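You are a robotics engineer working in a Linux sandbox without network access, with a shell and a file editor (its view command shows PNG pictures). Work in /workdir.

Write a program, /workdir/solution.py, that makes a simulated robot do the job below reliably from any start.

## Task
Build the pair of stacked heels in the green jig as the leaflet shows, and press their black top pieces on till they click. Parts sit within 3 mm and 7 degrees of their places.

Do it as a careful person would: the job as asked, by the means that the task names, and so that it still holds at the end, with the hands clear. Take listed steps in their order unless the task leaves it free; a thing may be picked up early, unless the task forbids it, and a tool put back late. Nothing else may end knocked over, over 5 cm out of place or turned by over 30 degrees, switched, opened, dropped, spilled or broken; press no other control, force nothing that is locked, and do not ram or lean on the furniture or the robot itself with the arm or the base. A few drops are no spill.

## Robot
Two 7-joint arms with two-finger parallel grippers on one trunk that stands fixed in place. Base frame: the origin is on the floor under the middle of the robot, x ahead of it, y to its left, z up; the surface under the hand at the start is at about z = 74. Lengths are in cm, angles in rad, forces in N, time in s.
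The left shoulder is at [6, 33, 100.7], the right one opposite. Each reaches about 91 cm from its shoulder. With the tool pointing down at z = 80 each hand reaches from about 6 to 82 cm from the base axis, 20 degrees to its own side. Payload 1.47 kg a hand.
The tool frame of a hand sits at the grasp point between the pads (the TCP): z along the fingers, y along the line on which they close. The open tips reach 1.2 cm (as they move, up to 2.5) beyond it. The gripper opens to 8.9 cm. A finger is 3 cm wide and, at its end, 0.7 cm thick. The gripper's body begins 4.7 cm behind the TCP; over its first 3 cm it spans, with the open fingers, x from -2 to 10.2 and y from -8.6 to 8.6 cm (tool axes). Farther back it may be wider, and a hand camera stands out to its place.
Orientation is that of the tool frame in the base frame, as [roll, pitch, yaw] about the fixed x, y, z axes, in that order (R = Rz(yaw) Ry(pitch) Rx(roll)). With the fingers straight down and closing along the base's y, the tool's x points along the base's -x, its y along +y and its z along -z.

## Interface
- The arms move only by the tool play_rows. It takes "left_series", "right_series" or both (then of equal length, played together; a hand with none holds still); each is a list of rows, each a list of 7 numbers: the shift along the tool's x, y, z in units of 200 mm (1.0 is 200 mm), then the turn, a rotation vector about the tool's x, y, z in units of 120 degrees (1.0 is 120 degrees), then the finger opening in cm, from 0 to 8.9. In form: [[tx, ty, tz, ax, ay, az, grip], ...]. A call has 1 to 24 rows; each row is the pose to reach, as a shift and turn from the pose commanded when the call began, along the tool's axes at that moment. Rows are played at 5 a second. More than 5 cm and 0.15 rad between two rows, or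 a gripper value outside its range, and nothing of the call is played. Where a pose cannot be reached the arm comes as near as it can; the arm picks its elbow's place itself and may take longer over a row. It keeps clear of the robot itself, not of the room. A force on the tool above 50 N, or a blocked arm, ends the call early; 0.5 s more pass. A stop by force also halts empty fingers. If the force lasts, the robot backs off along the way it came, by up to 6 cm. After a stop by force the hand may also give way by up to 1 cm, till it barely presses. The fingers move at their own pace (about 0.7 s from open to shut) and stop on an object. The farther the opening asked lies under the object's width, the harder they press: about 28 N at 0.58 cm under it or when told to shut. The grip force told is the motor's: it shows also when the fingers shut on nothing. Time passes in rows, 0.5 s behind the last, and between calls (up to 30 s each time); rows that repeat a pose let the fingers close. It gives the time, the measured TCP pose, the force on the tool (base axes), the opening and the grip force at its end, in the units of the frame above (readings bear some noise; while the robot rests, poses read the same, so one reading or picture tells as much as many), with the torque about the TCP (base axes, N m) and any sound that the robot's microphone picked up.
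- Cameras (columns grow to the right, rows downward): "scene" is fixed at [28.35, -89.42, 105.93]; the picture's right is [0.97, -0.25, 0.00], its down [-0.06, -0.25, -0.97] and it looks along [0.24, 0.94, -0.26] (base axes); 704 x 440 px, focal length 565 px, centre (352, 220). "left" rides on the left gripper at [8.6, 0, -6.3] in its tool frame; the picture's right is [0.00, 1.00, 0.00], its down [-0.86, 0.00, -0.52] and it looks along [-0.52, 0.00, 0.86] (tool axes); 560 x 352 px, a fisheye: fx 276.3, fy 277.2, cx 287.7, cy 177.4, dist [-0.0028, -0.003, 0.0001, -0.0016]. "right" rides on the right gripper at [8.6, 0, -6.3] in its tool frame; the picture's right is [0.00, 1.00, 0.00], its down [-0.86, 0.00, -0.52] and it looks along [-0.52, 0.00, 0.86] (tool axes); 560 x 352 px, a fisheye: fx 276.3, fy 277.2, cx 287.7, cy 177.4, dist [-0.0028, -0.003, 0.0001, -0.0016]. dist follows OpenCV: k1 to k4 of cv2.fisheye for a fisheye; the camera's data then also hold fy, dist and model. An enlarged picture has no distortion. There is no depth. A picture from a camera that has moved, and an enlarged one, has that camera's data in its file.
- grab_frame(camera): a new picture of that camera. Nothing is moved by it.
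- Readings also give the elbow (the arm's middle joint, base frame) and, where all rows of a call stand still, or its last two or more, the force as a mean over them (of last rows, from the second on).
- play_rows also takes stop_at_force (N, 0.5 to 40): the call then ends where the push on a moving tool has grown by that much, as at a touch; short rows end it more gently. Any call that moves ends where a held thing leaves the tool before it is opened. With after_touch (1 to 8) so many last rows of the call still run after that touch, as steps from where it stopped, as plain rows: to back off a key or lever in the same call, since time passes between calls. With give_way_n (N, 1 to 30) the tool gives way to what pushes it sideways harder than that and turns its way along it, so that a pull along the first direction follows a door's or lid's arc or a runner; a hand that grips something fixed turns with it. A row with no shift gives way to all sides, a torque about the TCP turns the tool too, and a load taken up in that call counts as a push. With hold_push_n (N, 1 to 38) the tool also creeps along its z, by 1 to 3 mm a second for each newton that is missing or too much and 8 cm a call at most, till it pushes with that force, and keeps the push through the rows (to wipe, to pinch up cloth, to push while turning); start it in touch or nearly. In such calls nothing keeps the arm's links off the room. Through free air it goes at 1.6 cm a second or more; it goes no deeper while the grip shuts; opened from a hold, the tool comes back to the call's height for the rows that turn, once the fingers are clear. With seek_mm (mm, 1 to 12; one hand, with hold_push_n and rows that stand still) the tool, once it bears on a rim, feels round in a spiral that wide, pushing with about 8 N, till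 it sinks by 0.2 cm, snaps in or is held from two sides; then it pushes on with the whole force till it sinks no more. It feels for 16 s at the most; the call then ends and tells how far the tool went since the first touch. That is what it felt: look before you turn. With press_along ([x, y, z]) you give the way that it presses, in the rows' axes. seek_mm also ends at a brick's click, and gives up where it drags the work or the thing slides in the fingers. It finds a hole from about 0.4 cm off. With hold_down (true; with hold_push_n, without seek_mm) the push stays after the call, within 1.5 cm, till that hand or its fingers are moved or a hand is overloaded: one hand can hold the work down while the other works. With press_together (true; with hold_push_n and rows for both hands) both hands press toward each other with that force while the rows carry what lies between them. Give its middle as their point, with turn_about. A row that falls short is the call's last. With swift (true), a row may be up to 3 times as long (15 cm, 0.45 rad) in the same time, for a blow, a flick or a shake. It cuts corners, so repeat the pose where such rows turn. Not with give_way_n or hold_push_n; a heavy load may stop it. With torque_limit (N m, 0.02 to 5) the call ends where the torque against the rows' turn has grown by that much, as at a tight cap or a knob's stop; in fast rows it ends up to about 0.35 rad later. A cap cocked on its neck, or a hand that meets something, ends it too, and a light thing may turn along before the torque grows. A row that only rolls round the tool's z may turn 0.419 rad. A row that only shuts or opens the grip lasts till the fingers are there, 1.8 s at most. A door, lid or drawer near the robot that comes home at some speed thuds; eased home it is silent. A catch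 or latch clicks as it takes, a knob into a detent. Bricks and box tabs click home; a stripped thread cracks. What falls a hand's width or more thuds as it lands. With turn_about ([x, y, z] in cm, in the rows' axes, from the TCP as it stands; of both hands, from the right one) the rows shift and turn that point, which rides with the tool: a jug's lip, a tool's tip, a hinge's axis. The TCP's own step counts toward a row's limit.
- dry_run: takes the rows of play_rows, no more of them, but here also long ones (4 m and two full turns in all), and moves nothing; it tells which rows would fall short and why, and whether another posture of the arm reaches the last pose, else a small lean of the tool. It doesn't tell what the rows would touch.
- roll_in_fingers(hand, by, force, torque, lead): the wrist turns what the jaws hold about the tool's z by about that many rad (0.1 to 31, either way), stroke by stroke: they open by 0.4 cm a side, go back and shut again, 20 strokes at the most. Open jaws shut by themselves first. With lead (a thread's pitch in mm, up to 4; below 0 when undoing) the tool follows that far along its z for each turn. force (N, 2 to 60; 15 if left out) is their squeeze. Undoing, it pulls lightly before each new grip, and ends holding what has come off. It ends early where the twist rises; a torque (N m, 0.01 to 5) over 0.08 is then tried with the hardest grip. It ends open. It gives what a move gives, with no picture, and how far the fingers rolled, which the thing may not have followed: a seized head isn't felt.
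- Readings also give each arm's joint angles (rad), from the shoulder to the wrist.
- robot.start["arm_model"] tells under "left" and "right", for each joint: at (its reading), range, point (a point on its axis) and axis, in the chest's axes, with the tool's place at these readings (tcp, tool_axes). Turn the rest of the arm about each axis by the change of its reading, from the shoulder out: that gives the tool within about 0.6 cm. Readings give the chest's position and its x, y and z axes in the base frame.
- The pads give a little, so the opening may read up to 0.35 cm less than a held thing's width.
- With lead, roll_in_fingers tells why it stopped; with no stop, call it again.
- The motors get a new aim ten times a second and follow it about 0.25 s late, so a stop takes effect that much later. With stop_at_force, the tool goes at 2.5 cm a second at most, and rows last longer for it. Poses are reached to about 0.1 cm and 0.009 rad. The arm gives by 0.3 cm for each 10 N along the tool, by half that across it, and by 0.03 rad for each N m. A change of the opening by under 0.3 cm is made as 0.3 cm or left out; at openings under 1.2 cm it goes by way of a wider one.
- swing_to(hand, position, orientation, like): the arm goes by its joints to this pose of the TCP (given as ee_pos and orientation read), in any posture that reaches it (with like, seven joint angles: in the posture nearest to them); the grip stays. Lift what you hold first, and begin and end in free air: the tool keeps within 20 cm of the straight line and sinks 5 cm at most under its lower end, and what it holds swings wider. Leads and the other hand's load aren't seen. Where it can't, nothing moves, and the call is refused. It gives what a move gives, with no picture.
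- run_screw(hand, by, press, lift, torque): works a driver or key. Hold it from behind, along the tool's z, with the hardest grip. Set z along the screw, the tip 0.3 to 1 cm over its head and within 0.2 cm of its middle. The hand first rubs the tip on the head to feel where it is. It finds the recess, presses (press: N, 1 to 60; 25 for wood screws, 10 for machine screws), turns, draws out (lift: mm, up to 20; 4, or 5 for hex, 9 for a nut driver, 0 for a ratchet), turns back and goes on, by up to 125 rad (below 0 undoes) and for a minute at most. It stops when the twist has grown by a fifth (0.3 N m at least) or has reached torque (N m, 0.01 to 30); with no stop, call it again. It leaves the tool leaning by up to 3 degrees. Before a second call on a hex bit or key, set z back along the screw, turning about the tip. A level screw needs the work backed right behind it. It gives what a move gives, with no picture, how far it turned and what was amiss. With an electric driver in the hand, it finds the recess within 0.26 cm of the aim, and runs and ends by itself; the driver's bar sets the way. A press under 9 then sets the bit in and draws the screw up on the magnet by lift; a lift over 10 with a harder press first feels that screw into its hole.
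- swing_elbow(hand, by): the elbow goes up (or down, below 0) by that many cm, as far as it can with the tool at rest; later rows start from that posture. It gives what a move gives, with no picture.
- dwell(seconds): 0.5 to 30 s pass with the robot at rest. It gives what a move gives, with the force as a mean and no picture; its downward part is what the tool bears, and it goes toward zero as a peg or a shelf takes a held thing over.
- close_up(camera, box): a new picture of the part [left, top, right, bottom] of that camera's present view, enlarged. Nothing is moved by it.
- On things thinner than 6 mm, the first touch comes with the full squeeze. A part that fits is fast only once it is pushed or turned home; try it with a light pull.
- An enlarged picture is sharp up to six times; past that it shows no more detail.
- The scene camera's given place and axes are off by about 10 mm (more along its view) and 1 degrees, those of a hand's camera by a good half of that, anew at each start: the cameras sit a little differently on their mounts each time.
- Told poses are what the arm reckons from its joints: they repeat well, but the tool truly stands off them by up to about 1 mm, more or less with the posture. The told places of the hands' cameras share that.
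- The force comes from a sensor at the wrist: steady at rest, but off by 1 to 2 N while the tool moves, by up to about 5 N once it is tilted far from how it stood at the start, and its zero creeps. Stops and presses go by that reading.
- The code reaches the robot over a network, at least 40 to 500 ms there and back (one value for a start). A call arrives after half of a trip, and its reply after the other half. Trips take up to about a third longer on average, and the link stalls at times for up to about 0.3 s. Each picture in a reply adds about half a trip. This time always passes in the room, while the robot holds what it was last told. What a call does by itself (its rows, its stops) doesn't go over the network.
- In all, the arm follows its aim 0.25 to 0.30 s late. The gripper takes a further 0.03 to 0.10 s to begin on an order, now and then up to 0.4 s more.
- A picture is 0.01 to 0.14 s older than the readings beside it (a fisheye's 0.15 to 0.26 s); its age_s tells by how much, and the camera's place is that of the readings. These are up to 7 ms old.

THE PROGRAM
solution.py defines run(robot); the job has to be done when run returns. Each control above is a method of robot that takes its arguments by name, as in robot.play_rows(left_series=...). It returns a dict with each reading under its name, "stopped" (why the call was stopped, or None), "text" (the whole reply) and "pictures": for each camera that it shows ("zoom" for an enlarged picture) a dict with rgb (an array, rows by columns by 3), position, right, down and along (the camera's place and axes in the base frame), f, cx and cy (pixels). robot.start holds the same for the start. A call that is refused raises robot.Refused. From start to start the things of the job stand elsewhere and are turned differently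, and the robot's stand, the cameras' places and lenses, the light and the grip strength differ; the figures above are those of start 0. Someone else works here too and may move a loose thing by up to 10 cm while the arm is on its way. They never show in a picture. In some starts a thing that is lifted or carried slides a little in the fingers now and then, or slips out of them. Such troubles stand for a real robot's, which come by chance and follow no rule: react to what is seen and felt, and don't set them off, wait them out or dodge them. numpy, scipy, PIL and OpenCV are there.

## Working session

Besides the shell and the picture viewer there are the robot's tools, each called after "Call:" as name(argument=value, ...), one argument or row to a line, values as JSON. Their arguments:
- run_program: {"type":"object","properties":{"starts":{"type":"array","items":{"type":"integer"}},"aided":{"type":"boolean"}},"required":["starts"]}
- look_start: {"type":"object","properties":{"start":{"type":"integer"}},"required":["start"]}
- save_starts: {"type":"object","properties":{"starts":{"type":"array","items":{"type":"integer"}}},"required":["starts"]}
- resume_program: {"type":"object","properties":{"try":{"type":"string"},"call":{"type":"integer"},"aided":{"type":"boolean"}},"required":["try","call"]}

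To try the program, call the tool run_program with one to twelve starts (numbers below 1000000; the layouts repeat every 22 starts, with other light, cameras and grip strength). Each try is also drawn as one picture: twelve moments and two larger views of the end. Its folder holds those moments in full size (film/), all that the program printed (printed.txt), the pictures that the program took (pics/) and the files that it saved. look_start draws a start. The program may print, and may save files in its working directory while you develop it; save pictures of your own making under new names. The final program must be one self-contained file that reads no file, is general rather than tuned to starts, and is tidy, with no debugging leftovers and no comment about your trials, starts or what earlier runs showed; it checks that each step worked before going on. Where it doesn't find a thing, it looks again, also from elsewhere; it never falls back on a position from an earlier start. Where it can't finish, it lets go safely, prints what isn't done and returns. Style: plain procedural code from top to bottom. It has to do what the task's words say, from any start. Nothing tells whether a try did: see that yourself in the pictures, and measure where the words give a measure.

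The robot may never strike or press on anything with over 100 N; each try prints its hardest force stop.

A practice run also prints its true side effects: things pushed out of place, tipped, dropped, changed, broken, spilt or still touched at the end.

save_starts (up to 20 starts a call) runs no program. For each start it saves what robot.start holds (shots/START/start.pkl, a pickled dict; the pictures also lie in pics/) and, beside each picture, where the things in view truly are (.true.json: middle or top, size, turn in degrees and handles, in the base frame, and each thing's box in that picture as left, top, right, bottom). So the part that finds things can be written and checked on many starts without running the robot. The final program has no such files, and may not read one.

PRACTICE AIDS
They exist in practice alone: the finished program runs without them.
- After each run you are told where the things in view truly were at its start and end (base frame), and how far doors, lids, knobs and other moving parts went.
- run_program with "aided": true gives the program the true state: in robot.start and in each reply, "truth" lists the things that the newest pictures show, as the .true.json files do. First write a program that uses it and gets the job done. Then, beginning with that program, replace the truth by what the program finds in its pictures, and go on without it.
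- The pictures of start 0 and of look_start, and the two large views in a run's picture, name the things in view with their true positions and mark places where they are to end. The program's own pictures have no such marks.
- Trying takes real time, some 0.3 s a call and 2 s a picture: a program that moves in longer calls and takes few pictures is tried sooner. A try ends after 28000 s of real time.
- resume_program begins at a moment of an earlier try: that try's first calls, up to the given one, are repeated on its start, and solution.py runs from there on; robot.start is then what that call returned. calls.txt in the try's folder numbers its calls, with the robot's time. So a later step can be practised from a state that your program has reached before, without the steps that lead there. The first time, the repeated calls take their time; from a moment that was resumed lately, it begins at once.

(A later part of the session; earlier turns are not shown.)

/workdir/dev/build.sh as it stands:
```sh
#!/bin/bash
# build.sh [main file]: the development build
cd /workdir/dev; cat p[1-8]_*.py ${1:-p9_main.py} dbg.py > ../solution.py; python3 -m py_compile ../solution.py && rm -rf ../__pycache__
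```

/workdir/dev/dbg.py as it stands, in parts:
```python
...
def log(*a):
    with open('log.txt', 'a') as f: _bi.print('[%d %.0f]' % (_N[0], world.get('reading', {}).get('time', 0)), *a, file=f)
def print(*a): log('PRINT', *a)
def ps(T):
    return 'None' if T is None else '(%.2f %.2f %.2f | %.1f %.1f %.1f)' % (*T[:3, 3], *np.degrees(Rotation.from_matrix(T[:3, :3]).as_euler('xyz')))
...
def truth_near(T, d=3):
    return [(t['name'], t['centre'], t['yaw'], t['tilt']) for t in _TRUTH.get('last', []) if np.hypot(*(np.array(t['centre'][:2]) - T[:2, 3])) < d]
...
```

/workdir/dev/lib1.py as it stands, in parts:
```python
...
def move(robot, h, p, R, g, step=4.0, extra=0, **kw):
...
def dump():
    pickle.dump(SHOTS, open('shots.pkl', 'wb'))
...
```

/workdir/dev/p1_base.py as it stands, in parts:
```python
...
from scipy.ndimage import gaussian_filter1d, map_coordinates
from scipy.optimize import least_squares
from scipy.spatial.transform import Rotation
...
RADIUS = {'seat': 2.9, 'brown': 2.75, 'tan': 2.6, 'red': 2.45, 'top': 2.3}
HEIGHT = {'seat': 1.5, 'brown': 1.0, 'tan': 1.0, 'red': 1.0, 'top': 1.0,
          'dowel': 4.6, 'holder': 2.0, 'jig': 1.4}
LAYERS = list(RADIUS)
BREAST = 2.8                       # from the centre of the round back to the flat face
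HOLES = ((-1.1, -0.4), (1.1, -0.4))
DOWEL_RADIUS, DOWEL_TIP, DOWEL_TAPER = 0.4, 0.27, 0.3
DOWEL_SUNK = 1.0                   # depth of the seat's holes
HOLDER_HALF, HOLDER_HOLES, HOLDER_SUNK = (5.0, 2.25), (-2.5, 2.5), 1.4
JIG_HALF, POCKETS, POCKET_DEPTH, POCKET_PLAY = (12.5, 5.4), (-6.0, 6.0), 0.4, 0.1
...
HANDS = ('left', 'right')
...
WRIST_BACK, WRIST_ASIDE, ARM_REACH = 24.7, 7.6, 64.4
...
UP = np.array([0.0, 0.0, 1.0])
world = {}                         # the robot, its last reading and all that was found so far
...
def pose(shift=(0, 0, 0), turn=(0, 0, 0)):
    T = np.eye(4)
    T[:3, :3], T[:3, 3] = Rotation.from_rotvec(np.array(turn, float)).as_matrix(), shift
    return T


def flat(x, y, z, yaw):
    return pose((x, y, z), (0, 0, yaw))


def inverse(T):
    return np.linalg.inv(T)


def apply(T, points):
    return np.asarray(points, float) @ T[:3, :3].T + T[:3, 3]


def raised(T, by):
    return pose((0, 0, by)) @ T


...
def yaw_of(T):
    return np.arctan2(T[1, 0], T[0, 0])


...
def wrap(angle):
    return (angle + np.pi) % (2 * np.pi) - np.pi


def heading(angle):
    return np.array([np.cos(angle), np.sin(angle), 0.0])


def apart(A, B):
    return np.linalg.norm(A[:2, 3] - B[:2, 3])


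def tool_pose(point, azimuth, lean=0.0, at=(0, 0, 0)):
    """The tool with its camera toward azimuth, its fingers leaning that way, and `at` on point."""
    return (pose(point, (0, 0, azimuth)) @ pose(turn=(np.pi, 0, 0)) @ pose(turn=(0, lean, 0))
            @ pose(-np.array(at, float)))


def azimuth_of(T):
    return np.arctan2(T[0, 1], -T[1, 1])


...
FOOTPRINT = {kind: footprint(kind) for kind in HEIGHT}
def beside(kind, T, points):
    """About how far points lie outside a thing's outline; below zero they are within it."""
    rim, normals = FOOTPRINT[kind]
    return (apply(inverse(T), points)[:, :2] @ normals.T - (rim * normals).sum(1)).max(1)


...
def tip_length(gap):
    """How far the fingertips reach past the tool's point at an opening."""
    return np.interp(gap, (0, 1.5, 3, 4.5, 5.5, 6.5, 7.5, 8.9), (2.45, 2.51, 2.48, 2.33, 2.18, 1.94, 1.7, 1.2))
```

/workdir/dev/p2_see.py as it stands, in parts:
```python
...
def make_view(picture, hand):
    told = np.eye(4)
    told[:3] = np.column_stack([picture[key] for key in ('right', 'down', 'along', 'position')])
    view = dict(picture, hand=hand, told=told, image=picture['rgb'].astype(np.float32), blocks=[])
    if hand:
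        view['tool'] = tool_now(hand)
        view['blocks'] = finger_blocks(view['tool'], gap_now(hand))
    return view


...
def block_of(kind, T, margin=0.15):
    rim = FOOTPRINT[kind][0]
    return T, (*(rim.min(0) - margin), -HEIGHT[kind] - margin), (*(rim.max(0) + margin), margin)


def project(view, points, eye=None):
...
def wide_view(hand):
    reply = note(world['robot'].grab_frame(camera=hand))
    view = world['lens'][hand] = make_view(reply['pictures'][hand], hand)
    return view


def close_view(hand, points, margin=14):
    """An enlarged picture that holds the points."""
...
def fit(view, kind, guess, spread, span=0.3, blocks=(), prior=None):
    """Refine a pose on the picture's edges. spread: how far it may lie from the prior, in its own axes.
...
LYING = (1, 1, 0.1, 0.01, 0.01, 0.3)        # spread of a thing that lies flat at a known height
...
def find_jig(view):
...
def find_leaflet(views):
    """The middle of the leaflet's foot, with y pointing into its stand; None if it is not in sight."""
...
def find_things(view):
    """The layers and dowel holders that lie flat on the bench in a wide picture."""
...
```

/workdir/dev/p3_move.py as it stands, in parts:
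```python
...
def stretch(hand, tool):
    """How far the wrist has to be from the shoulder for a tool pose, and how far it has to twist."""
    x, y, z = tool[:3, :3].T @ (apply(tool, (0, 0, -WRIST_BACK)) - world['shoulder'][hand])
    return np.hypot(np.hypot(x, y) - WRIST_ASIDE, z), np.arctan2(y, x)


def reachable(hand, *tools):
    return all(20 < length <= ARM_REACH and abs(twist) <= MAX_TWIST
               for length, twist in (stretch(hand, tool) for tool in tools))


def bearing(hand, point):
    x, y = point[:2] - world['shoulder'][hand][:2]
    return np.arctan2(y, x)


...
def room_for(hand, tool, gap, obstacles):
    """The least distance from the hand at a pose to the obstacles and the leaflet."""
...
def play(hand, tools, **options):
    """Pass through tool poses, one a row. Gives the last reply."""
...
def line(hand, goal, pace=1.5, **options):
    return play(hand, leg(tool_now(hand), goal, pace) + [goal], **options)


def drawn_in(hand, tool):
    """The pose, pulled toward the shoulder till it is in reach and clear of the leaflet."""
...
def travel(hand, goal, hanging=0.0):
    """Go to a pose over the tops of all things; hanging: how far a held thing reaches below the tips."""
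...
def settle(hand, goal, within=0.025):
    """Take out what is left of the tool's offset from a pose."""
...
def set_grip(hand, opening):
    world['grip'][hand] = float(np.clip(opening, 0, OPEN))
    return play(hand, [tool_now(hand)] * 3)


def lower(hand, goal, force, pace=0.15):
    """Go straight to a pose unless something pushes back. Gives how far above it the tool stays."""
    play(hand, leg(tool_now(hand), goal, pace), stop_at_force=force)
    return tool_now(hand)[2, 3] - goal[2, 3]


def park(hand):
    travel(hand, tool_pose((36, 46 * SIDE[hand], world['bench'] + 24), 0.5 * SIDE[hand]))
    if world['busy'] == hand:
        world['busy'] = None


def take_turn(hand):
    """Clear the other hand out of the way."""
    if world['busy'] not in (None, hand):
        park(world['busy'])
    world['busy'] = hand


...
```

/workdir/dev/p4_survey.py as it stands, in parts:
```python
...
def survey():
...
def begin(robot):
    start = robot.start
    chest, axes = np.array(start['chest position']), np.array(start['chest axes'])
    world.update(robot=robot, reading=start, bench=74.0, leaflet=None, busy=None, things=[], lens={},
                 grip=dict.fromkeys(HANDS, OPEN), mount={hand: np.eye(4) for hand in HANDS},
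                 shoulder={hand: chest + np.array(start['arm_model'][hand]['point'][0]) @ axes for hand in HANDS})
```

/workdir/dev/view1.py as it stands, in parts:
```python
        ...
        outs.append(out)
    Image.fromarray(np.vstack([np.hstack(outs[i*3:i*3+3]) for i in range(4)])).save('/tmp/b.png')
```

View /tmp/a.png

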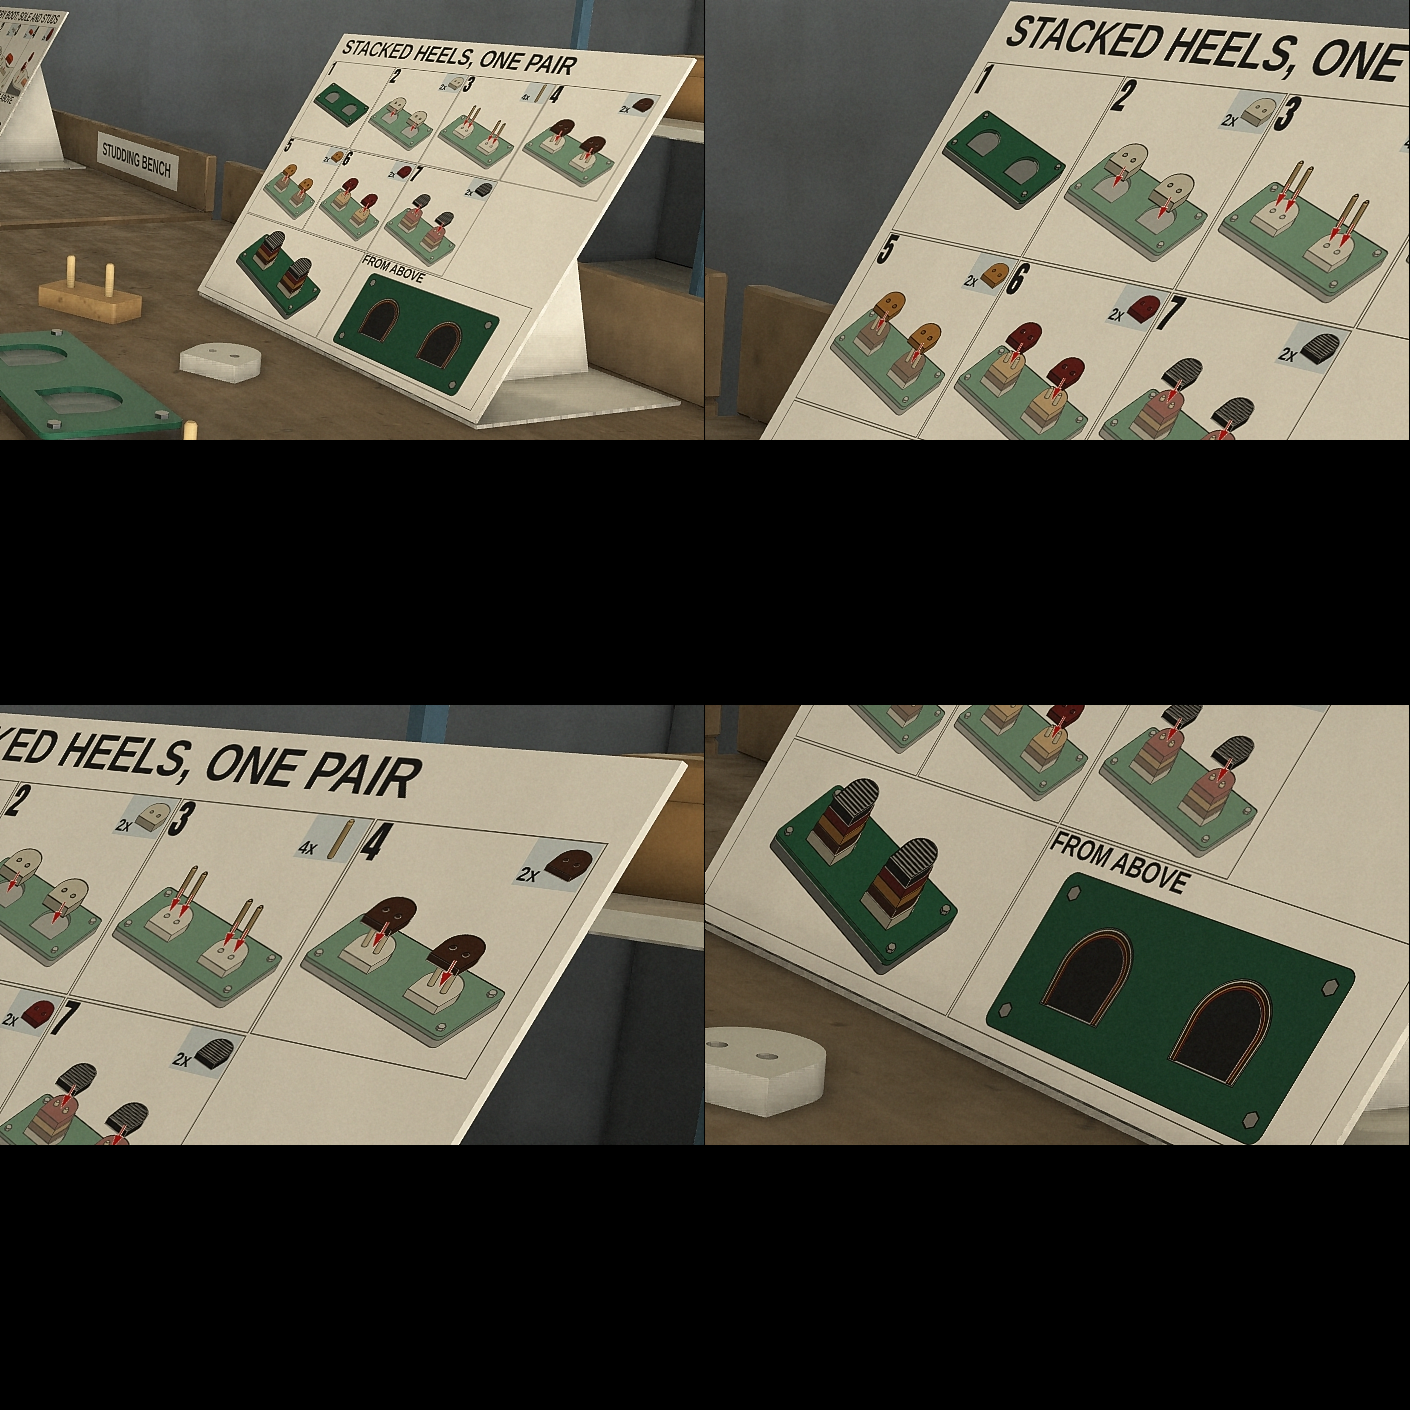

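```bash
cd /workdir; cat dev/t_find.py; python3 - <<'E'
import pickle
sh=pickle.load(open('/workdir/runs/004_start8/shots.pkl','rb'))
print(len(sh), sh[0].keys())
d=pickle.load(open('/workdir/runs/006_start1/views.pkl','rb'))
print(d['world']['shoulder'])
E
ls shots; ls shots/0 shots/0/pics; cat shots/0/pics/*scene.true.json | head -c 900
```

```text
import pickle, sys, time
src=open('dev/p1_base.py').read()+open('dev/p2_see.py').read()
exec(src)
CUR={}
def tool_now(h): return CUR['T']
def gap_now(h): return 8.9
np.set_printoptions(precision=2,suppress=True,linewidth=150)
for st in map(int,sys.argv[1:]):
    sh=pickle.load(open(f'runs/004_start{st}/shots.pkl','rb')); t0=time.time()
    world.update(mount={h:np.eye(4) for h in HANDS}, bench=74.0, leaflet=None)
    views=[]; truth={}
    for s in sh:
        T=np.eye(4); T[:3,3],T[:3,:3]=s['pose']; CUR['T']=T; views.append(make_view(s['pic'],s['hand']))
        for t in s['truth']:
            k={5.8:'seat',5.5:'brown',5.2:'tan',4.9:'red',4.6:'top',10.0:'holder'}.get(t['size'][0]) if t['name'][:4] in('heel','top ','dowe') else None
            if k: truth[(k,*t['centre'][:2])]=t['yaw']
    js=[find_jig(v) for v in views]; J,sup=max(js,key=lambda a:a[1]); world['jig']=J
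    world['leaflet']=L=find_leaflet(views)
    hits={k:[] for k in truth}; bad=[]
    for v in views:
        for f in find_things(v):
            m=[k for k in truth if k[0]==f['kind'] and np.hypot(*(f['T'][:2,3]-k[1:]))<2]
            e=m and np.degrees(wrap(yaw_of(f['T'])-np.radians(truth[m[0]])))
            if m and f['kind']=='holder': e=(e+90)%180-90
            if m and abs(e)<8: hits[m[0]].append(f['support'])
            else: bad.append((f['kind'],f['T'][:2,3].round(1).tolist(),round(f['support'],2),e and round(e)))
    print(st,'jig',J[:3,3],round(np.degrees(yaw_of(J)),1),np.array([j[1] for j in js]),'leaf',L[:2,3],round(np.degrees(yaw_of(L))),'n',len(truth),'t%.0f'%(time.time()-t0))
    print('   best',np.array([max(h,default=0) for h in hits.values()]),'cnt',[len(h) for h in hits.values()],'bad',bad)
8 dict_keys(['tag', 'hand', 'pic', 'pose', 'truth', 'gap'])
{'left': array([  6.01,  33.  , 100.69]), 'right': array([  6.01, -33.  , 100.69])}
0
1
10
11
2
3
4
5
6
7
8
9
shots/0:
pics
start.pkl

shots/0/pics:
000_left.json
000_left.png
000_left.true.json
000_right.json
000_right.png
000_right.true.json
000_scene.json
000_scene.png
000_scene.true.json
{"time_s": 0.0, "things": [{"name": "heel seat", "centre": [77.3, 2.4, 74.7], "size": [5.8, 5.7, 1.5], "yaw": -59.0, "tilt": 0, "foot_top_z": [74.0, 75.5], "box": [466, 226, 503, 244]}, {"name": "heel dowel", "centre": [71.9, 25.6, 76.9], "size": [0.8, 0.8, 4.6], "yaw": -61.0, "tilt": 0, "foot_top_z": [74.6, 79.2], "box": [414, 186, 418, 201]}, {"name": "heel dowel", "centre": [74.3, 21.2, 76.9], "size": [0.8, 0.8, 4.6], "yaw": -61.0, "tilt": 0, "foot_top_z": [74.6, 79.2], "box": [432, 190, 436, 205]}, {"name": "heel lift", "centre": [35.1, 12.8, 74.5], "size": [5.5, 5.5, 1.0], "yaw": 114.0, "tilt": 0, "foot_top_z":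 [74.0, 75.0], "box": [238, 227, 273, 243]}, {"name": "heel lift", "centre": [39.7, 29.0, 74.5], "size": [5.2, 5.4, 1.0], "yaw": 135.0, "tilt": 0, "foot_top_z": [74.0, 75.0], "box": [256, 206, 286, 218]}, {"name": "heel lift", "centre": [39.7, 3.1, 74.5], "size": [4.9, 5.2, 1.
```

```bash
cd /workdir; cat > dev/mk_layouts.py <<'E'
import pickle, sys, time
exec(open('dev/p1_base.py').read()+open('dev/p2_see.py').read())
CUR={}
def tool_now(h): return CUR['T']
def gap_now(h): return 8.9
out={}
for st in range(12):
    sh=pickle.load(open(f'runs/004_start{st}/shots.pkl','rb'))
    world.update(mount={h:np.eye(4) for h in HANDS}, bench=74.0, leaflet=None)
    views=[]; truth={}
    for s in sh:
        T=np.eye(4); T[:3,3],T[:3,:3]=s['pose']; CUR['T']=T; views.append(make_view(s['pic'],s['hand']))
        for t in s['truth']:
            k={5.8:'seat',5.5:'brown',5.2:'tan',4.9:'red',4.6:'top',10.0:'holder'}.get(t['size'][0]) if t['name'][:4] in('heel','top ','dowe') else None
            if k: truth[(k,*t['centre'][:2])]=t['yaw']
    J,sup=max([find_jig(v) for v in views],key=lambda a:a[1]); world['jig']=J=flat(*J[:2,3],75.45,yaw_of(J))
    L=find_leaflet(views)
    things=[]
    for (k,x,y),yaw in truth.items():
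        T=flat(x,y,74+HEIGHT[k],np.radians(yaw))@pose((0,(2.8-RADIUS.get(k,2.8))/2,0))
        if all(apart(T,t['T'])>2 for t in things): things.append(dict(kind=k,T=T,support=.8,worth=.02))
    out[st]=dict(jig=J,leaflet=L,things=things); print(st,len(things),J[:2,3].round(1),L[:2,3].round(1))
pickle.dump(out,open('dev/layouts.pkl','wb'))
E
python3 dev/mk_layouts.py; python3 - <<'E'
import pickle, numpy as np, cv2, sys
sys.path.insert(0,'/workdir/dev')
from view1 import project
from PIL import Image
outs=[]
for st in (1,2,8,9):
    sh = pickle.load(open(f'/workdir/runs/004_start{st}/shots.pkl','rb'))
    X, Y = np.meshgrid(np.arange(108, 12, -0.25), np.arange(72, -78, -0.25), indexing='ij')
    P = np.stack([X, Y, X*0+74.], -1)
    best = np.full(X.shape, 1e9); out = np.zeros(X.shape+(3,), np.uint8)
    for s in sh:
        uv = project(s['pic'], P).astype(np.float32)
        im = cv2.remap(s['pic']['rgb'], uv[...,0], uv[...,1], cv2.INTER_LINEAR)
        d = np.linalg.norm(P - s['pic']['position'], axis=-1) + 100*((uv[...,1]>232)&((uv[...,0]<200)|(uv[...,0]>375))) + 200*((uv[...,1]>350)|(uv[...,1]<1))
        out[d<best] = im[d<best]; best = np.minimum(best, d)
    for x in (20,30,40): cv2.line(out,(0,int((108-x)*4)),(30,int((108-x)*4)),(255,255,0)); cv2.putText(out,str(x),(32,int((108-x)*4)),0,.4,(255,255,0))
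    outs.append(out)
Image.fromarray(np.vstack([np.hstack(outs[i*2:i*2+2]) for i in range(2)])).save('/tmp/b.png')
E
```

```text
0 12 [61.3  0.1] [86.3  5.7]
1 12 [ 61.  -14.6] [ 85.2 -20.2]
2 12 [66.2 -9.6] [86.9 -5. ]
3 12 [ 61.3 -14.4] [ 84.4 -26.1]
4 12 [61.6 10.3] [84.7  0.3]
5 12 [61.2  0. ] [83.3 -2. ]
6 12 [65.9 -5.6] [87.6 -7.5]
7 12 [ 61.5 -10.4] [83.5 -9.8]
8 12 [66.2 -9.7] [91.7  0.2]
9 12 [61.3 -9.9] [85.7  0.5]
10 12 [60.9  0.6] [87.2 -0.4]
11 12 [ 60.4 -14.6] [ 80.5 -26.9]
```

View /tmp/b.png

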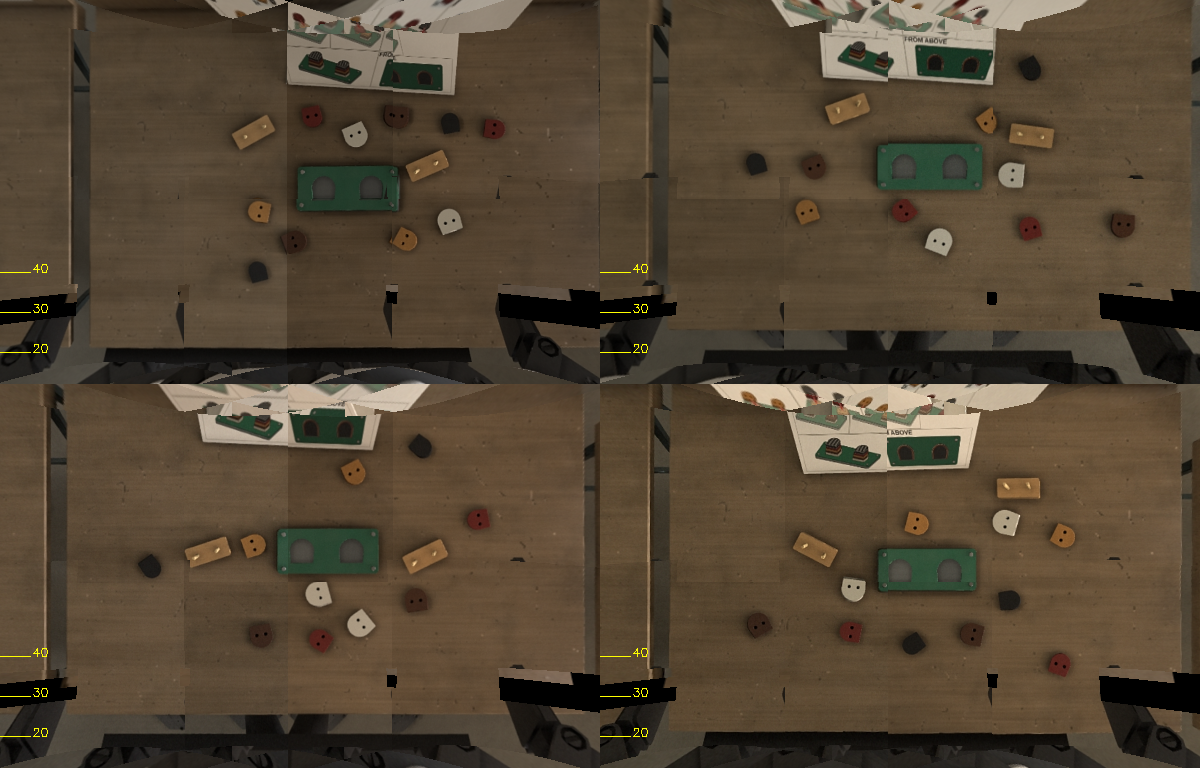

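```bash
cd /workdir; cat > dev/p5_plan.py <<'E'
# ---------------------------------------------------------------- choosing a grasp
UNFIT = 1000.0                     # the cost of what cannot be done
DOWEL_TURNS = np.radians([s * a for a in (22, 45, 68, 90, 112, 135, 158) for s in (-1, 1)])


def dowels_in(holder):
    return [holder @ pose((x, 0, HEIGHT['dowel'] - HOLDER_SUNK)) for x in HOLDER_HOLES]


def loose(kind):
    """The poses of the things of a kind that wait on the bench."""
    poses = [thing['T'] for thing in world['things'] if thing['kind'] == kind]
    if kind == 'dowel':
        poses += [T for holder in loose('holder') for T in dowels_in(holder)
                  if all(apart(T, hole) > 2 for hole in world['emptied'])]
    return poses


def places():
    """Every part's kind and place in the finished pair, in the leaflet's order."""
    steps, pockets = [], [world['jig'] @ pose((x, 0, -POCKET_DEPTH)) for x in POCKETS]
    for k, kind in enumerate(LAYERS):
        level = sum(HEIGHT[below] for below in LAYERS[:k + 1])
        steps.append((kind, [raised(pocket, level) for pocket in pockets]))
    holes = [seat @ pose((*hole, HEIGHT['dowel'] - DOWEL_SUNK)) for seat in steps[0][1] for hole in HOLES]
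    return [steps[0], ('dowel', holes), *steps[1:]]


def obstacles():
    """What a hand has to keep clear of. The heels count as finished, so no early move blocks a later one."""
    things = [(kind, T) for kind in (*LAYERS, 'holder', 'dowel') for T in loose(kind)]
    return things + [('jig', world['jig'])] + [(kind, T) for kind, goals in places() for T in goals]


def layer_grasps(kind, rough=False):
    """Ways to pinch a layer, best from its flat face to its back. Rough ones do only to move it nearer."""
    sides = [(0, 0.0), (np.pi / 2, 0.6)]
    rim = np.vstack([FOOTPRINT[kind][0], [(s * 0.925 * RADIUS[kind], -BREAST) for s in (-1, 1)]])
    if rough:
        sides += [(s * np.arctan2(*np.abs(rim[-1])), 2.0) for s in (-1, 1)]
    clear = 0.2 + (POCKET_DEPTH if kind == 'seat' and not rough else 0)
    grasps = []
    for (side, cost), flip, lean, spare in product(sides, (0, np.pi), (0, 10, 20, 30, 40, 50)[:6 if rough else 3], (1.6, 0.8)):
        across = rim @ heading(side + flip + np.pi / 2)[:2]
        corner = (heading(side + flip + np.pi / 2) * (across.max() + across.min()) / 2
                  - heading(side + flip) * 1.5 * max(0, 1 - lean / 35) + UP * (clear - HEIGHT[kind]))
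        tool = tool_pose(corner, side + flip, np.radians(lean), (-1.5, 0, tip_length(np.ptp(across))))
        grasps.append(dict(grasp=tool, width=np.ptp(across), spare=spare, cost=cost + lean / 12 + 3 * (1.6 - spare)))
    return grasps


def dowel_grasps():
    """Ways to hold a standing dowel by its top, off the middle of the pads to leave room for its neighbour."""
    width = 2 * DOWEL_RADIUS
    return [dict(grasp=tool_pose((0, 0, -0.9), 0, np.radians(lean), (aside, 0, tip_length(width) - 0.9)),
                 width=width, spare=1.2, cost=lean / 12)
            for lean, aside in product((0, 10, 20, 30, 40), (-0.7, 0.7))]


def strain(hand, kind, T, way, things):
    """The cost of having a thing at T in a grasp, and T turned the best way if the thing is round."""
    others = [one for one in things if apart(one[1], T) > (0.5 if kind == 'dowel' else 2) or one[0] == 'jig']
    best = UNFIT, T
    for turn in DOWEL_TURNS if kind == 'dowel' else (0,):
        turned = T @ pose(turn=turn * UP)
        tool = turned @ way['grasp']
        if reachable(hand, tool, raised(tool, 6)):
            room = min(room_for(hand, tool, way['width'] + spare, others) for spare in (0, way['spare']))
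            length, twist = stretch(hand, tool)
            cost = 0.5 / max(min(room, 2), 0.1) + 0.15 * abs(twist) + 0.2 * max(0, length - ARM_REACH + 3)
            if room > 0.15 and cost < best[0]:
                best = cost, turned
    return best


def moves_between(kind, starts, goals, grasps):
    """The cheapest move of a thing from each start to each goal, as a table."""
    table, things = [[dict(cost=UNFIT, kind=kind, start=start) for _ in goals] for start in starts], obstacles()
    for hand, way in product(HANDS, grasps):
        picks = [strain(hand, kind, T, way, things) for T in starts]
        if min(cost for cost, _ in picks) < UNFIT:
            puts = [strain(hand, kind, T, way, things) for T in goals]
            for (i, (pick, start)), (j, (put, goal)) in product(enumerate(picks), enumerate(puts)):
                if way['cost'] + pick + put < table[i][j]['cost']:
                    table[i][j] = dict(way, cost=way['cost'] + pick + put, kind=kind, hand=hand, start=start, goal=goal)
    return table


def share_out(kind, goals):
    """One move for each goal that a loose thing can be spared for, the cheapest first."""
    starts = loose(kind)
    if not starts:
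        return []
    table = moves_between(kind, starts, goals, dowel_grasps() if kind == 'dowel' else layer_grasps(kind))
    pairs = zip(*linear_sum_assignment([[move['cost'] for move in row] for row in table]))
    return sorted((dict(table[i][j], place=goals[j]) for i, j in pairs), key=lambda move: move['cost'])


def move_nearer(kind, start, place):
    """A move that lays a layer on a free spot from where it can be taken to its place; None if there is none."""
    things, grasps = obstacles(), layer_grasps(kind, rough=True)
    picks = [(way['cost'] + strain(hand, kind, start, way, things)[0], hand, way) for hand in HANDS for way in grasps]
    cost, hand, way = min(picks, key=lambda pick: pick[0])
    spots = [np.array([x, y, start[2, 3]]) for x in np.arange(34, 58, 3) for y in np.arange(-24, 25, 3)]
    spots = [spot for spot in spots if all(beside(*thing, spot[None])[0] > 7 for thing in things)]
    for spot in sorted(spots, key=lambda spot: np.hypot(spot[0] - 46, spot[1])) if cost < UNFIT else ():
        for turn in (0, 0.7, -0.7):
            goal = flat(*spot, bearing(hand, spot) + turn - azimuth_of(way['grasp']))
            if (strain(hand, kind, goal, way, things)[0] < UNFIT and stretch(hand, goal @ way['grasp'])[0] > 30
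                    and moves_between(kind, [goal], [place], layer_grasps(kind))[0][0]['cost'] < UNFIT):
                return dict(way, cost=cost, kind=kind, hand=hand, start=start, goal=goal)
    return None


E
sed -i 's/^from scipy.optimize import least_squares/from scipy.optimize import least_squares, linear_sum_assignment/' dev/p1_base.py
sed -i 's/things=\[\], lens={},/things=[], emptied=[], lens={},/' dev/p4_survey.py
cat > dev/t_plan.py <<'E'
import pickle, sys, time, glob
exec(''.join(open(f).read() for f in sorted(glob.glob('dev/p[1-5]_*.py'))))
L=pickle.load(open('dev/layouts.pkl','rb'))
def desc(m):
    if m is None or m['cost']>=UNFIT: return 'X'
    g=m['grasp']; return '%s%d/%d:%.1f'%(m['hand'][0], round(np.degrees(azimuth_of(g if m['kind']!='dowel' else m['goal']@g))), round(np.degrees(np.arccos(-g[2,2]))), m['cost'])
for st in map(int,sys.argv[1:]):
    world.update(bench=74.0, emptied=[], shoulder={'left':np.array([6,33,100.7]),'right':np.array([6,-33,100.7])}, **L[st]); t0=time.time(); out=[]
    for kind,goals in places():
        for m in share_out(kind,goals):
            s=desc(m)
            if m['cost']>=UNFIT and kind!='dowel':
                r=move_nearer(kind,m['start'],m['place']); s='['+desc(r)+']'
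                if r:
                    for t in world['things']:
                        if t['T'] is m['start']: t['T']=r['goal']
                else: s+=str(m['start'][:2,3].round())
            out.append(kind[:2]+' '+s)
    print(st,'%.0fs'%(time.time()-t0),' | '.join(out))
E
python3 dev/t_plan.py 0 1 2 3 4 5 > /tmp/o1 & python3 dev/t_plan.py 6 7 8 9 10 11 > /tmp/o2; wait; cat /tmp/o1 /tmp/o2
```

```text
0 10s se r180/0:3.1 | se l0/20:5.1 | do X | do X | do X | do X | br r180/0:1.0 | br l180/0:1.0 | ta r180/0:0.8 | ta l180/0:0.9 | re r180/0:0.7 | re r180/0:1.0 | to l0/0:0.9 | to r0/10:2.1
1 8s se r0/0:3.2 | se r180/0:3.4 | do X | do X | do X | do X | br r180/0:0.9 | br r-90/20:3.3 | ta l0/0:0.7 | ta r180/0:0.8 | re r180/10:1.6 | re r-90/20:3.4 | to l0/0:0.7 | to r0/10:2.4
2 6s se r180/0:3.0 | se r0/0:3.0 | do X | do X | do X | do X | br r180/0:1.0 | br l180/0:1.4 | ta l0/0:1.1 | ta r180/0:1.3 | re r0/0:0.9 | re r180/0:1.0 | to l0/0:1.2 | to [r-90/40:4.8]
3 6s se l0/0:3.0 | se r180/0:3.0 | do X | do X | do X | do X | br r180/0:0.9 | br r0/0:1.0 | ta r180/0:0.9 | ta r180/0:1.1 | re r180/0:0.9 | re r180/0:1.2 | to l0/0:0.7 | to r180/0:1.0
4 7s se r180/0:3.0 | se [r-90/20:3.0] | do X | do X | do X | do X | br r180/0:0.8 | br l0/0:0.9 | ta r180/0:1.2 | ta l0/0:1.4 | re l180/0:0.9 | re r0/0:1.0 | to r0/0:0.9 | to l180/0:0.9
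5 5s se r180/0:3.3 | se l0/0:3.3 | do X | do X | do X | do X | br l180/0:1.1 | br r90/10:2.6 | ta r180/0:0.7 | ta l0/0:0.8 | re r0/0:0.8 | re r0/0:1.2 | to r180/0:0.7 | to r180/0:1.0
6 6s se r0/0:3.1 | se r0/0:3.2 | do X | do X | do X | do X | br l0/0:0.9 | br r0/0:1.1 | ta l0/20:2.9 | ta [r180/30:2.9] | re l180/0:0.9 | re r180/0:1.1 | to r0/0:0.8 | to l180/0:0.9
7 6s se r180/0:3.0 | se r90/10:4.8 | do X | do X | do X | do X | br l0/0:0.9 | br r0/0:1.0 | ta l0/0:0.8 | ta r180/0:0.9 | re l0/0:1.1 | re r180/0:1.3 | to r180/0:0.8 | to l180/0:0.9
8 6s se r0/0:3.1 | se r0/0:3.4 | do X | do X | do X | do X | br r0/0:1.1 | br r180/0:1.1 | ta l90/0:1.8 | ta [r-90/30:3.8] | re r0/0:0.9 | re r180/0:1.0 | to l180/0:1.3 | to [r-143/50:6.8]
9 6s se r0/0:3.1 | se r0/0:3.1 | do X | do X | do X | do X | br l0/0:0.9 | br r0/0:1.0 | ta r180/0:0.7 | ta r180/0:1.2 | re l0/0:0.7 | re r180/0:0.9 | to r180/0:0.7 | to r0/0:0.8
10 6s se l0/0:2.9 | se l180/0:3.2 | do X | do X | do X | do X | br r180/0:1.0 | br l0/0:1.1 | ta r180/0:0.8 | ta r180/20:2.6 | re l0/0:0.9 | re r180/0:0.9 | to r180/0:0.8 | to r180/10:1.8
11 7s se r0/0:3.1 | se l0/0:3.1 | do X | do X | do X | do X | br r180/0:1.1 | br l180/10:2.3 | ta r180/0:0.7 | ta r180/0:0.7 | re r0/0:0.9 | re r0/0:0.9 | to r180/0:0.9 | to l0/0:1.0
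```

```bash
cd /workdir; python3 - <<'E'
s=open('dev/p5_plan.py').read()
s=s.replace('''def obstacles():
    """What a hand has to keep clear of. The heels count as finished, so no early move blocks a later one."""
    things = [(kind, T) for kind in (*LAYERS, 'holder', 'dowel') for T in loose(kind)]
    return things + [('jig', world['jig'])] + [(kind, T) for kind, goals in places() for T in goals]
''','''def obstacles(step):
    """What a hand has to keep clear of once a step of the leaflet is done."""
    things = [(kind, T) for kind in (*STEPS, 'holder') for T in loose(kind)] + [('jig', world['jig'])]
    return things + [(kind, T) for kind in STEPS[:STEPS.index(step) + 1] for T in places(kind)]
''')
a=s.index('def places():'); b=s.index('def obstacles')
s=s[:a]+'''def places(kind):
    """Where the parts of a kind belong in the finished pair."""
    if kind == 'dowel':
        return [seat @ pose((*hole, HEIGHT[kind] - DOWEL_SUNK)) for seat in places('seat') for hole in HOLES]
    level = sum(HEIGHT[below] for below in LAYERS[:LAYERS.index(kind) + 1]) - POCKET_DEPTH
    return [world['jig'] @ pose((x, 0, level)) for x in POCKETS]


'''+s[b:]
s=s.replace("for start in starts], obstacles()","for start in starts], obstacles(kind)")
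s=s.replace("things, grasps = obstacles(), layer","things, grasps = obstacles(world['step']), layer")
open('dev/p5_plan.py','w').write(s)
s=open('dev/p1_base.py').read()
s=s.replace("LAYERS = list(RADIUS)\n","LAYERS = list(RADIUS)\nSTEPS = ['seat', 'dowel', 'brown', 'tan', 'red', 'top']      # the leaflet's order\n")
open('dev/p1_base.py','w').write(s)
s=open('dev/p4_survey.py').read()
s=s.replace("emptied=[], lens={},","emptied=[], lens={}, step=STEPS[0],")
open('dev/p4_survey.py','w').write(s)
s=open('dev/t_plan.py').read()
s=s.replace("for kind,goals in places():\n        for m in share_out(kind,goals)","for kind in STEPS:\n        for m in share_out(kind,places(kind))").replace("emptied=[],","emptied=[], step='seat',")
open('dev/t_plan.py','w').write(s)
E
python3 dev/t_plan.py 0 1 2 3 4 5 > /tmp/o1 & python3 dev/t_plan.py 6 7 8 9 10 11 > /tmp/o2; wait; cat /tmp/o1 /tmp/o2 | cut -d'|' -f1-6
```

```text
0 7s se r180/0:3.1 | se l0/20:5.1 | do r68/0:1.1 | do r68/0:1.1 | do l-68/0:1.1 | do l-68/0:1.1 
1 6s se r0/0:3.2 | se r180/0:3.4 | do r69/0:1.1 | do r69/0:1.1 | do l69/0:1.8 | do l-67/10:2.4 
2 5s se r180/0:3.0 | se r0/0:3.0 | do r68/0:1.1 | do r68/0:1.1 | do l-68/10:2.7 | do l-68/20:3.7 
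3 6s se l0/0:3.0 | se r180/0:3.0 | do r68/0:1.1 | do r68/0:1.1 | do l-68/0:1.3 | do l-68/10:2.5 
4 5s se r180/0:3.0 | se [r-90/20:3.0] | do r69/0:1.1 | do r69/0:1.1 | do l-67/10:2.2 | do l-67/10:2.4 
5 4s se r180/0:3.3 | se l0/0:3.3 | do l-68/0:1.1 | do r68/0:1.1 | do r68/0:1.1 | do l-68/0:1.1 
6 4s se r0/0:3.1 | se r0/0:3.2 | do l-68/0:1.1 | do r68/0:1.2 | do l68/0:1.4 | do r68/10:2.2 
7 6s se r180/0:3.0 | se r90/10:4.8 | do l-68/0:1.1 | do l-68/0:1.1 | do r68/0:1.5 | do r68/10:2.2 
8 4s se r0/0:3.1 | se r0/0:3.1 | do r68/0:1.1 | do r68/0:1.1 | do l-68/0:1.2 | do l-112/0:1.6 
9 3s se r0/0:3.1 | se r0/0:3.1 | do l-68/0:1.1 | do l-68/0:1.1 | do r68/10:2.5 | do r-68/10:2.5 
10 4s se l0/0:2.9 | se l180/0:3.2 | do r68/0:1.1 | do r68/0:1.1 | do l-68/0:1.1 | do l-68/0:1.1 
11 4s se r0/0:3.1 | se l0/0:3.1 | do l-67/0:1.1 | do r69/0:1.1 | do r69/0:1.1 | do r69/0:1.2 
```

```bash
cd /workdir; cat > dev/e5.py <<'E'
# experiment: plain build with force profiles
def corners(kind, T):
    _, low, high = block_of(kind, T, 0.4)
    return apply(T, list(product(*zip(low, high))))

def tr(T, d=2.0):
    return truth_near(T, d)

def refresh(kind, old, new):
    for thing in world['things']:
        if thing['kind'] == kind and apart(thing['T'], old) < 3:
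            thing['T'] = new

def take(move):
    hand, kind, start = move['hand'], move['kind'], move['start']
    take_turn(hand)
    world['grip'][hand] = move['width'] + move['spare']
    travel(hand, drawn_in(hand, raised(start @ move['grasp'], 6)))
    view = wide_view(hand)
    found = find_things(view)
    log('found', [(f['kind'], ps(f['T']), round(f['support'], 2)) for f in found])
    if kind == 'dowel':
        holder = min(loose('holder'), key=lambda T: apart(T, start))
        seen = min((f['T'] for f in found if f['kind'] == 'holder'), key=lambda T: apart(T, holder), default=holder)
        if apart(seen, holder) > 1:
            refresh('holder', holder, seen); return None
        view = close_view(hand, np.vstack([corners('holder', seen), corners('dowel', start)]))
        H, s = fit(view, 'holder', seen, LYING, 0.3)
        log('holder', ps(holder), ps(H), '%.2f' % s)
        guess = start.copy(); guess[:3, 3] = min(dowels_in(H), key=lambda T: apart(T, start))[:3, 3]
        T, s = fit(view, 'tip', guess, (0.1, 0.1, 0.05, 0.01, 0.01, 0.001), 0.25)
        log('tip', ps(guess), ps(T), '%.2f' % s, tr(T, 1))
        T = flat(*T[:2, 3], start[2, 3], yaw_of(start))
        world['emptied'].append(T)
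    else:
        seen = min((f['T'] for f in found if f['kind'] == kind), key=lambda T: apart(T, start), default=start)
        if apart(seen, start) > 1 or abs(wrap(yaw_of(seen) - yaw_of(start))) > 0.15:
            log('moved', ps(start), ps(seen))
            for thing in world['things']:
                if thing['T'] is start: thing['T'] = seen
            return None
        view = close_view(hand, corners(kind, seen))
        T, s = fit(view, kind, seen, LYING, 0.3)
        log('part', kind, ps(start), ps(T), '%.2f' % s, tr(T))
        T = flat(*T[:2, 3], world['bench'] + HEIGHT[kind], yaw_of(T))
        world['things'] = [t for t in world['things'] if t['T'] is not start]
    tool = T @ move['grasp']
    line(hand, raised(tool, 2.5)); settle(hand, raised(tool, 2.5))
    log('short', lower(hand, tool, 6, 0.3))
    before = tool_now(hand)
    set_grip(hand, max(0, move['width'] - 0.7))
    log('gripped', move['width'], gap_now(hand), ps(inverse(before) @ tool_now(hand)))
    held = inverse(tool_now(hand)) @ T
    line(hand, raised(tool, 2.5), 0.6)
    return held

def profile(hand, goal, force, n=6, step=0.1):
    for k in range(n):
        r = play(hand, [raised(goal, -step * k)] * 2, stop_at_force=force)
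        log('   prof %.2f' % (tool_now(hand)[2, 3] - goal[2, 3]))
        if r['stopped']: break

def put(move, held):
    hand, kind, goal = move['hand'], move['kind'], move['goal']
    tool = goal @ inverse(held)
    rise = world['bench'] + 7.2 + HEIGHT[kind] - goal[2, 3]
    hover = drawn_in(hand, pose(-5 * heading(azimuth_of(tool)) + rise * UP) @ tool)
    travel(hand, hover, 2.8 if kind == 'dowel' else 0)
    heel = int(apply(inverse(world['jig']), goal[:3, 3])[0] > 0)
    J = world['jigs'][hand]; fix = J @ inverse(world['jig'])
    wide_view(hand)
    now = tool_now(hand) @ held
    pocket = J @ pose((POCKETS[heel], 0, 0))
    view = close_view(hand, np.vstack([corners(kind, now), corners('seat', raised(pocket, 1.1))]))
    R = (inverse(now) @ tool_now(hand))[:3, :3]
    spread = np.r_[np.abs(R) @ (0.3, 0.05, 0.1), np.abs(R) @ (0.01, 0.05, 0.02)]
    if kind == 'dowel': spread[5] = 0.001
    H, s = fit(view, kind, now, spread, 0.3)
    log('held', kind, ps(inverse(now) @ H), '%.2f' % s, 'at', ps(H), tr(H))
    held = inverse(tool_now(hand)) @ H
    blocks = [block_of(kind, H)]
    if kind == 'seat':
        P, s = fit(view, 'pocket', pocket, (0.3, 0.3, 0.05, 0.003, 0.003, 0.02), 0.3, blocks)
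        log('pocket', ps(pocket), ps(P), '%.2f' % s)
        goal = flat(*P[:2, 3], goal[2, 3], yaw_of(P))
    elif kind == 'dowel':
        seat = fix @ places('seat')[heel]
        P, s = fit(view, 'seat', seat, (0.3, 0.3, 0.05, 0.003, 0.003, 0.05), 0.3, blocks)
        log('seat', ps(seat), ps(P), '%.2f' % s, tr(P))
        hole = min((apply(P, (*h, 0)) for h in HOLES), key=lambda p: np.linalg.norm(p[:2] - goal[:2, 3]))
        goal = flat(*hole[:2], goal[2, 3], yaw_of(goal))
    else:
        below = LAYERS[LAYERS.index(kind) - 1]
        pins = [fix @ T for T in places('dowel')[2 * heel:2 * heel + 2]]
        P, s = fit(view, below, fix @ places(below)[heel], (0.3, 0.3, 0.05, 0.003, 0.003, 0.05), 0.3, blocks + [block_of('dowel', T, 0.05) for T in pins])
        log('below', ps(P), '%.2f' % s, tr(P))
        tips = []
        for h, pin in zip(HOLES, pins):
            guess = flat(*apply(P, (*h, 0))[:2], pin[2, 3], 0)
            T, s = fit(view, 'tip', guess, (0.1, 0.1, 0.2, 0.01, 0.01, 0.001), 0.25, blocks)
            log('tip', ps(guess), ps(T), '%.2f' % s); tips.append(T[:3, 3])
        goal = flat(*P[:2, 3], goal[2, 3], yaw_of(P))
    tool = goal @ inverse(held)
    enter = {'seat': POCKET_DEPTH, 'dowel': DOWEL_SUNK}.get(kind, places('dowel')[0][2, 3] - goal[2, 3] + HEIGHT[kind])
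    line(hand, raised(tool, rise), 1.5)
    line(hand, raised(tool, enter + 0.5), 1.0); settle(hand, raised(tool, enter + 0.5))
    log('above', ps(inverse(raised(tool, enter + 0.5)) @ tool_now(hand)))
    short = lower(hand, raised(tool, -0.6 if kind == 'dowel' else -0.2), 5)
    log('short', short - (0.6 if kind == 'dowel' else 0.2))
    if kind in ('dowel', 'top'):
        for f in (12, 25) if kind == 'dowel' else (12, 20, 30, 39):
            short = lower(hand, raised(tool, -1.5), f, 0.1)
            log('pressed', f, short - 1.5, world['reading']['text'][:600] if kind == 'top' and f == 12 else '')
        close_view(hand, corners(kind, goal))
    set_grip(hand, move['width'] + move['spare'])
    line(hand, raised(tool_now(hand), 6), 1.0)
    view = close_view(hand, np.vstack([corners(kind, goal), corners('seat', raised(pocket, 1.1))]))
    T, s = fit(view, 'tip' if kind == 'dowel' else kind, goal, (0.3, 0.3, 0.3, 0.05, 0.05, 0.001 if kind == 'dowel' else 0.05), 0.4)
    log('placed', kind, ps(goal), ps(T), '%.2f' % s, tr(T))

def run(robot):
    begin(robot)
    survey()
    for h in HANDS: log('mount', h, ps(world['mount'][h]), 'jig', ps(world['jigs'][h]))
    _pk.dump({k: x for k, x in world.items() if k not in ('robot', 'lens', 'reading')}, open('world.pkl', 'wb'))
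    for kind in STEPS:
        world['step'] = kind
        goals = places(kind)
        for _ in range(8):
            if not goals: break
            move = share_out(kind, goals)[0]
            log('=====', kind, move.get('hand'), move['cost'], ps(move['start']), ps(move['goal']), ps(move['grasp']))
            held = take(move)
            if held is None: continue
            put(move, held)
            goals = [T for T in goals if T is not move['place']]
    park(world['busy'])
E
dev/build.sh e5.py
```

```text
(no output)
```

Call:
run_program(
  starts=[3,10],
  aided=true,
)

```text
start 3: the program ran to its end; ended at 687 s after 374 calls; force stops 0; side effects: none; picture: runs/007_start3/film.png
truly, at the start (base frame, cm): heel seat middle [41.4, -3.9, 74.7], turned -82.0 degrees; heel dowel middle [73.2, 10.7, 76.9], turned -64.0 degrees; heel dowel middle [75.4, 6.2, 76.9], turned -64.0 degrees; heel lift middle [42.7, -17.0, 74.5], turned 165.0 degrees; heel lift middle [50.8, -17.3, 74.5], turned -15.0 degrees; heel lift middle [74.1, -14.1, 74.5], turned -104.0 degrees; heel seat middle [73.0, -26.7, 74.7], turned 157.0 degrees; heel dowel middle [65.9, -35.3, 76.9], turned -82.0 degrees; heel dowel middle [66.6, -40.2, 76.9], turned -82.0 degrees; heel lift middle [48.1, -31.3, 74.5], turned 22.0 degrees; heel lift middle [57.0, -37.2, 74.5], turned -115.0 degrees; heel lift middle [67.6, -49.4, 74.5], turned 81.0 degrees; top piece middle [65.5, 24.3, 74.5], turned 12.0 degrees; top piece middle [34.8, -47.0, 74.5], turned -107.0 degrees
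truly, at the end (base frame, cm): heel seat middle [41.4, -3.9, 74.7], turned -82.0 degrees; heel dowel middle [60.9, -7.7, 76.4], turned -140.0 degrees; heel dowel middle [60.9, -10.2, 76.8], turned -137.0 degrees; heel lift middle [61.2, -7.9, 77.5], turned -91.0 degrees; heel lift middle [50.8, -17.3, 74.5], turned -15.0 degrees; heel lift middle [74.1, -14.1, 74.5], turned -104.0 degrees; heel seat middle [61.3, -21.0, 75.7], turned -90.0 degrees; heel dowel middle [60.9, -19.9, 77.7], turned -11.0 degrees; heel dowel middle [60.9, -22.1, 77.7], turned -11.0 degrees; heel lift middle [48.1, -31.3, 74.5], turned 22.0 degrees; heel lift middle [61.3, -21.0, 77.0], turned -89.0 degrees; heel lift middle [68.1, -6.6, 75.4], turned -66.0 degrees; top piece middle [61.1, -8.0, 79.3], turned -75.0 degrees; top piece middle [61.0, -21.0, 80.1], turned -89.0 degrees; dowel holder middle [66.3, -37.8, 75.0], turned -83.0 degrees

start 10: the program ran to its end; ended at 700 s after 366 calls; force stops 0; side effects: none; picture: runs/007_start10/film.png
truly, at the start (base frame, cm): heel seat middle [56.1, 26.5, 74.7], turned 110.0 degrees; heel dowel middle [74.2, 24.6, 76.9], turned -127.0 degrees; heel dowel middle [71.2, 20.6, 76.9], turned -127.0 degrees; heel lift middle [39.7, 36.4, 74.5], turned -103.0 degrees; heel lift middle [37.6, 6.4, 74.5], turned 169.0 degrees; heel lift middle [55.6, 46.2, 74.5], turned 99.0 degrees; heel seat middle [44.9, -7.3, 74.7], turned -27.0 degrees; heel dowel middle [66.8, -18.0, 76.9], turned -78.0 degrees; heel dowel middle [67.8, -22.9, 76.9], turned -78.0 degrees; heel lift middle [55.0, -22.0, 74.5], turned -66.0 degrees; heel lift middle [74.6, -3.8, 74.5], turned 155.0 degrees; heel lift middle [69.9, -32.6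, 74.5], turned -91.0 degrees; top piece middle [43.8, 23.2, 74.5], turned 174.0 degrees; top piece middle [76.8, -21.1, 74.5], turned -111.0 degrees; dowel holder middle [72.7, 22.6, 75.0], turned -127.0 degrees
truly, at the end (base frame, cm): heel seat middle [56.1, 26.5, 74.7], turned 110.0 degrees; heel dowel middle [60.8, -4.9, 77.7], turned -168.0 degrees; heel dowel middle [60.8, -7.1, 77.7], turned -168.0 degrees; heel lift middle [58.1, -0.8, 76.5], turned -175.0 degrees; heel lift middle [63.3, -25.3, 74.5], turned 9.0 degrees; heel lift middle [61.1, -6.0, 77.0], turned -90.0 degrees; heel seat middle [61.2, -6.0, 75.7], turned -90.0 degrees; heel dowel middle [60.8, 5.0, 77.3], turned 11.0 degrees; heel dowel middle [60.8, 7.2, 77.3], turned -11.0 degrees; heel lift middle [61.2, 6.1, 75.5], turned -90.0 degrees; heel lift middle [74.6, -3.8, 74.5], turned 155.0 degrees; heel lift middle [61.0, 6.1, 76.5], turned -90.0 degrees; top piece middle [60.9, -6.0, 80.1], turned -88.0 degrees; top piece middle [76.8, -21.1, 74.5], turned -111.0 degrees
```

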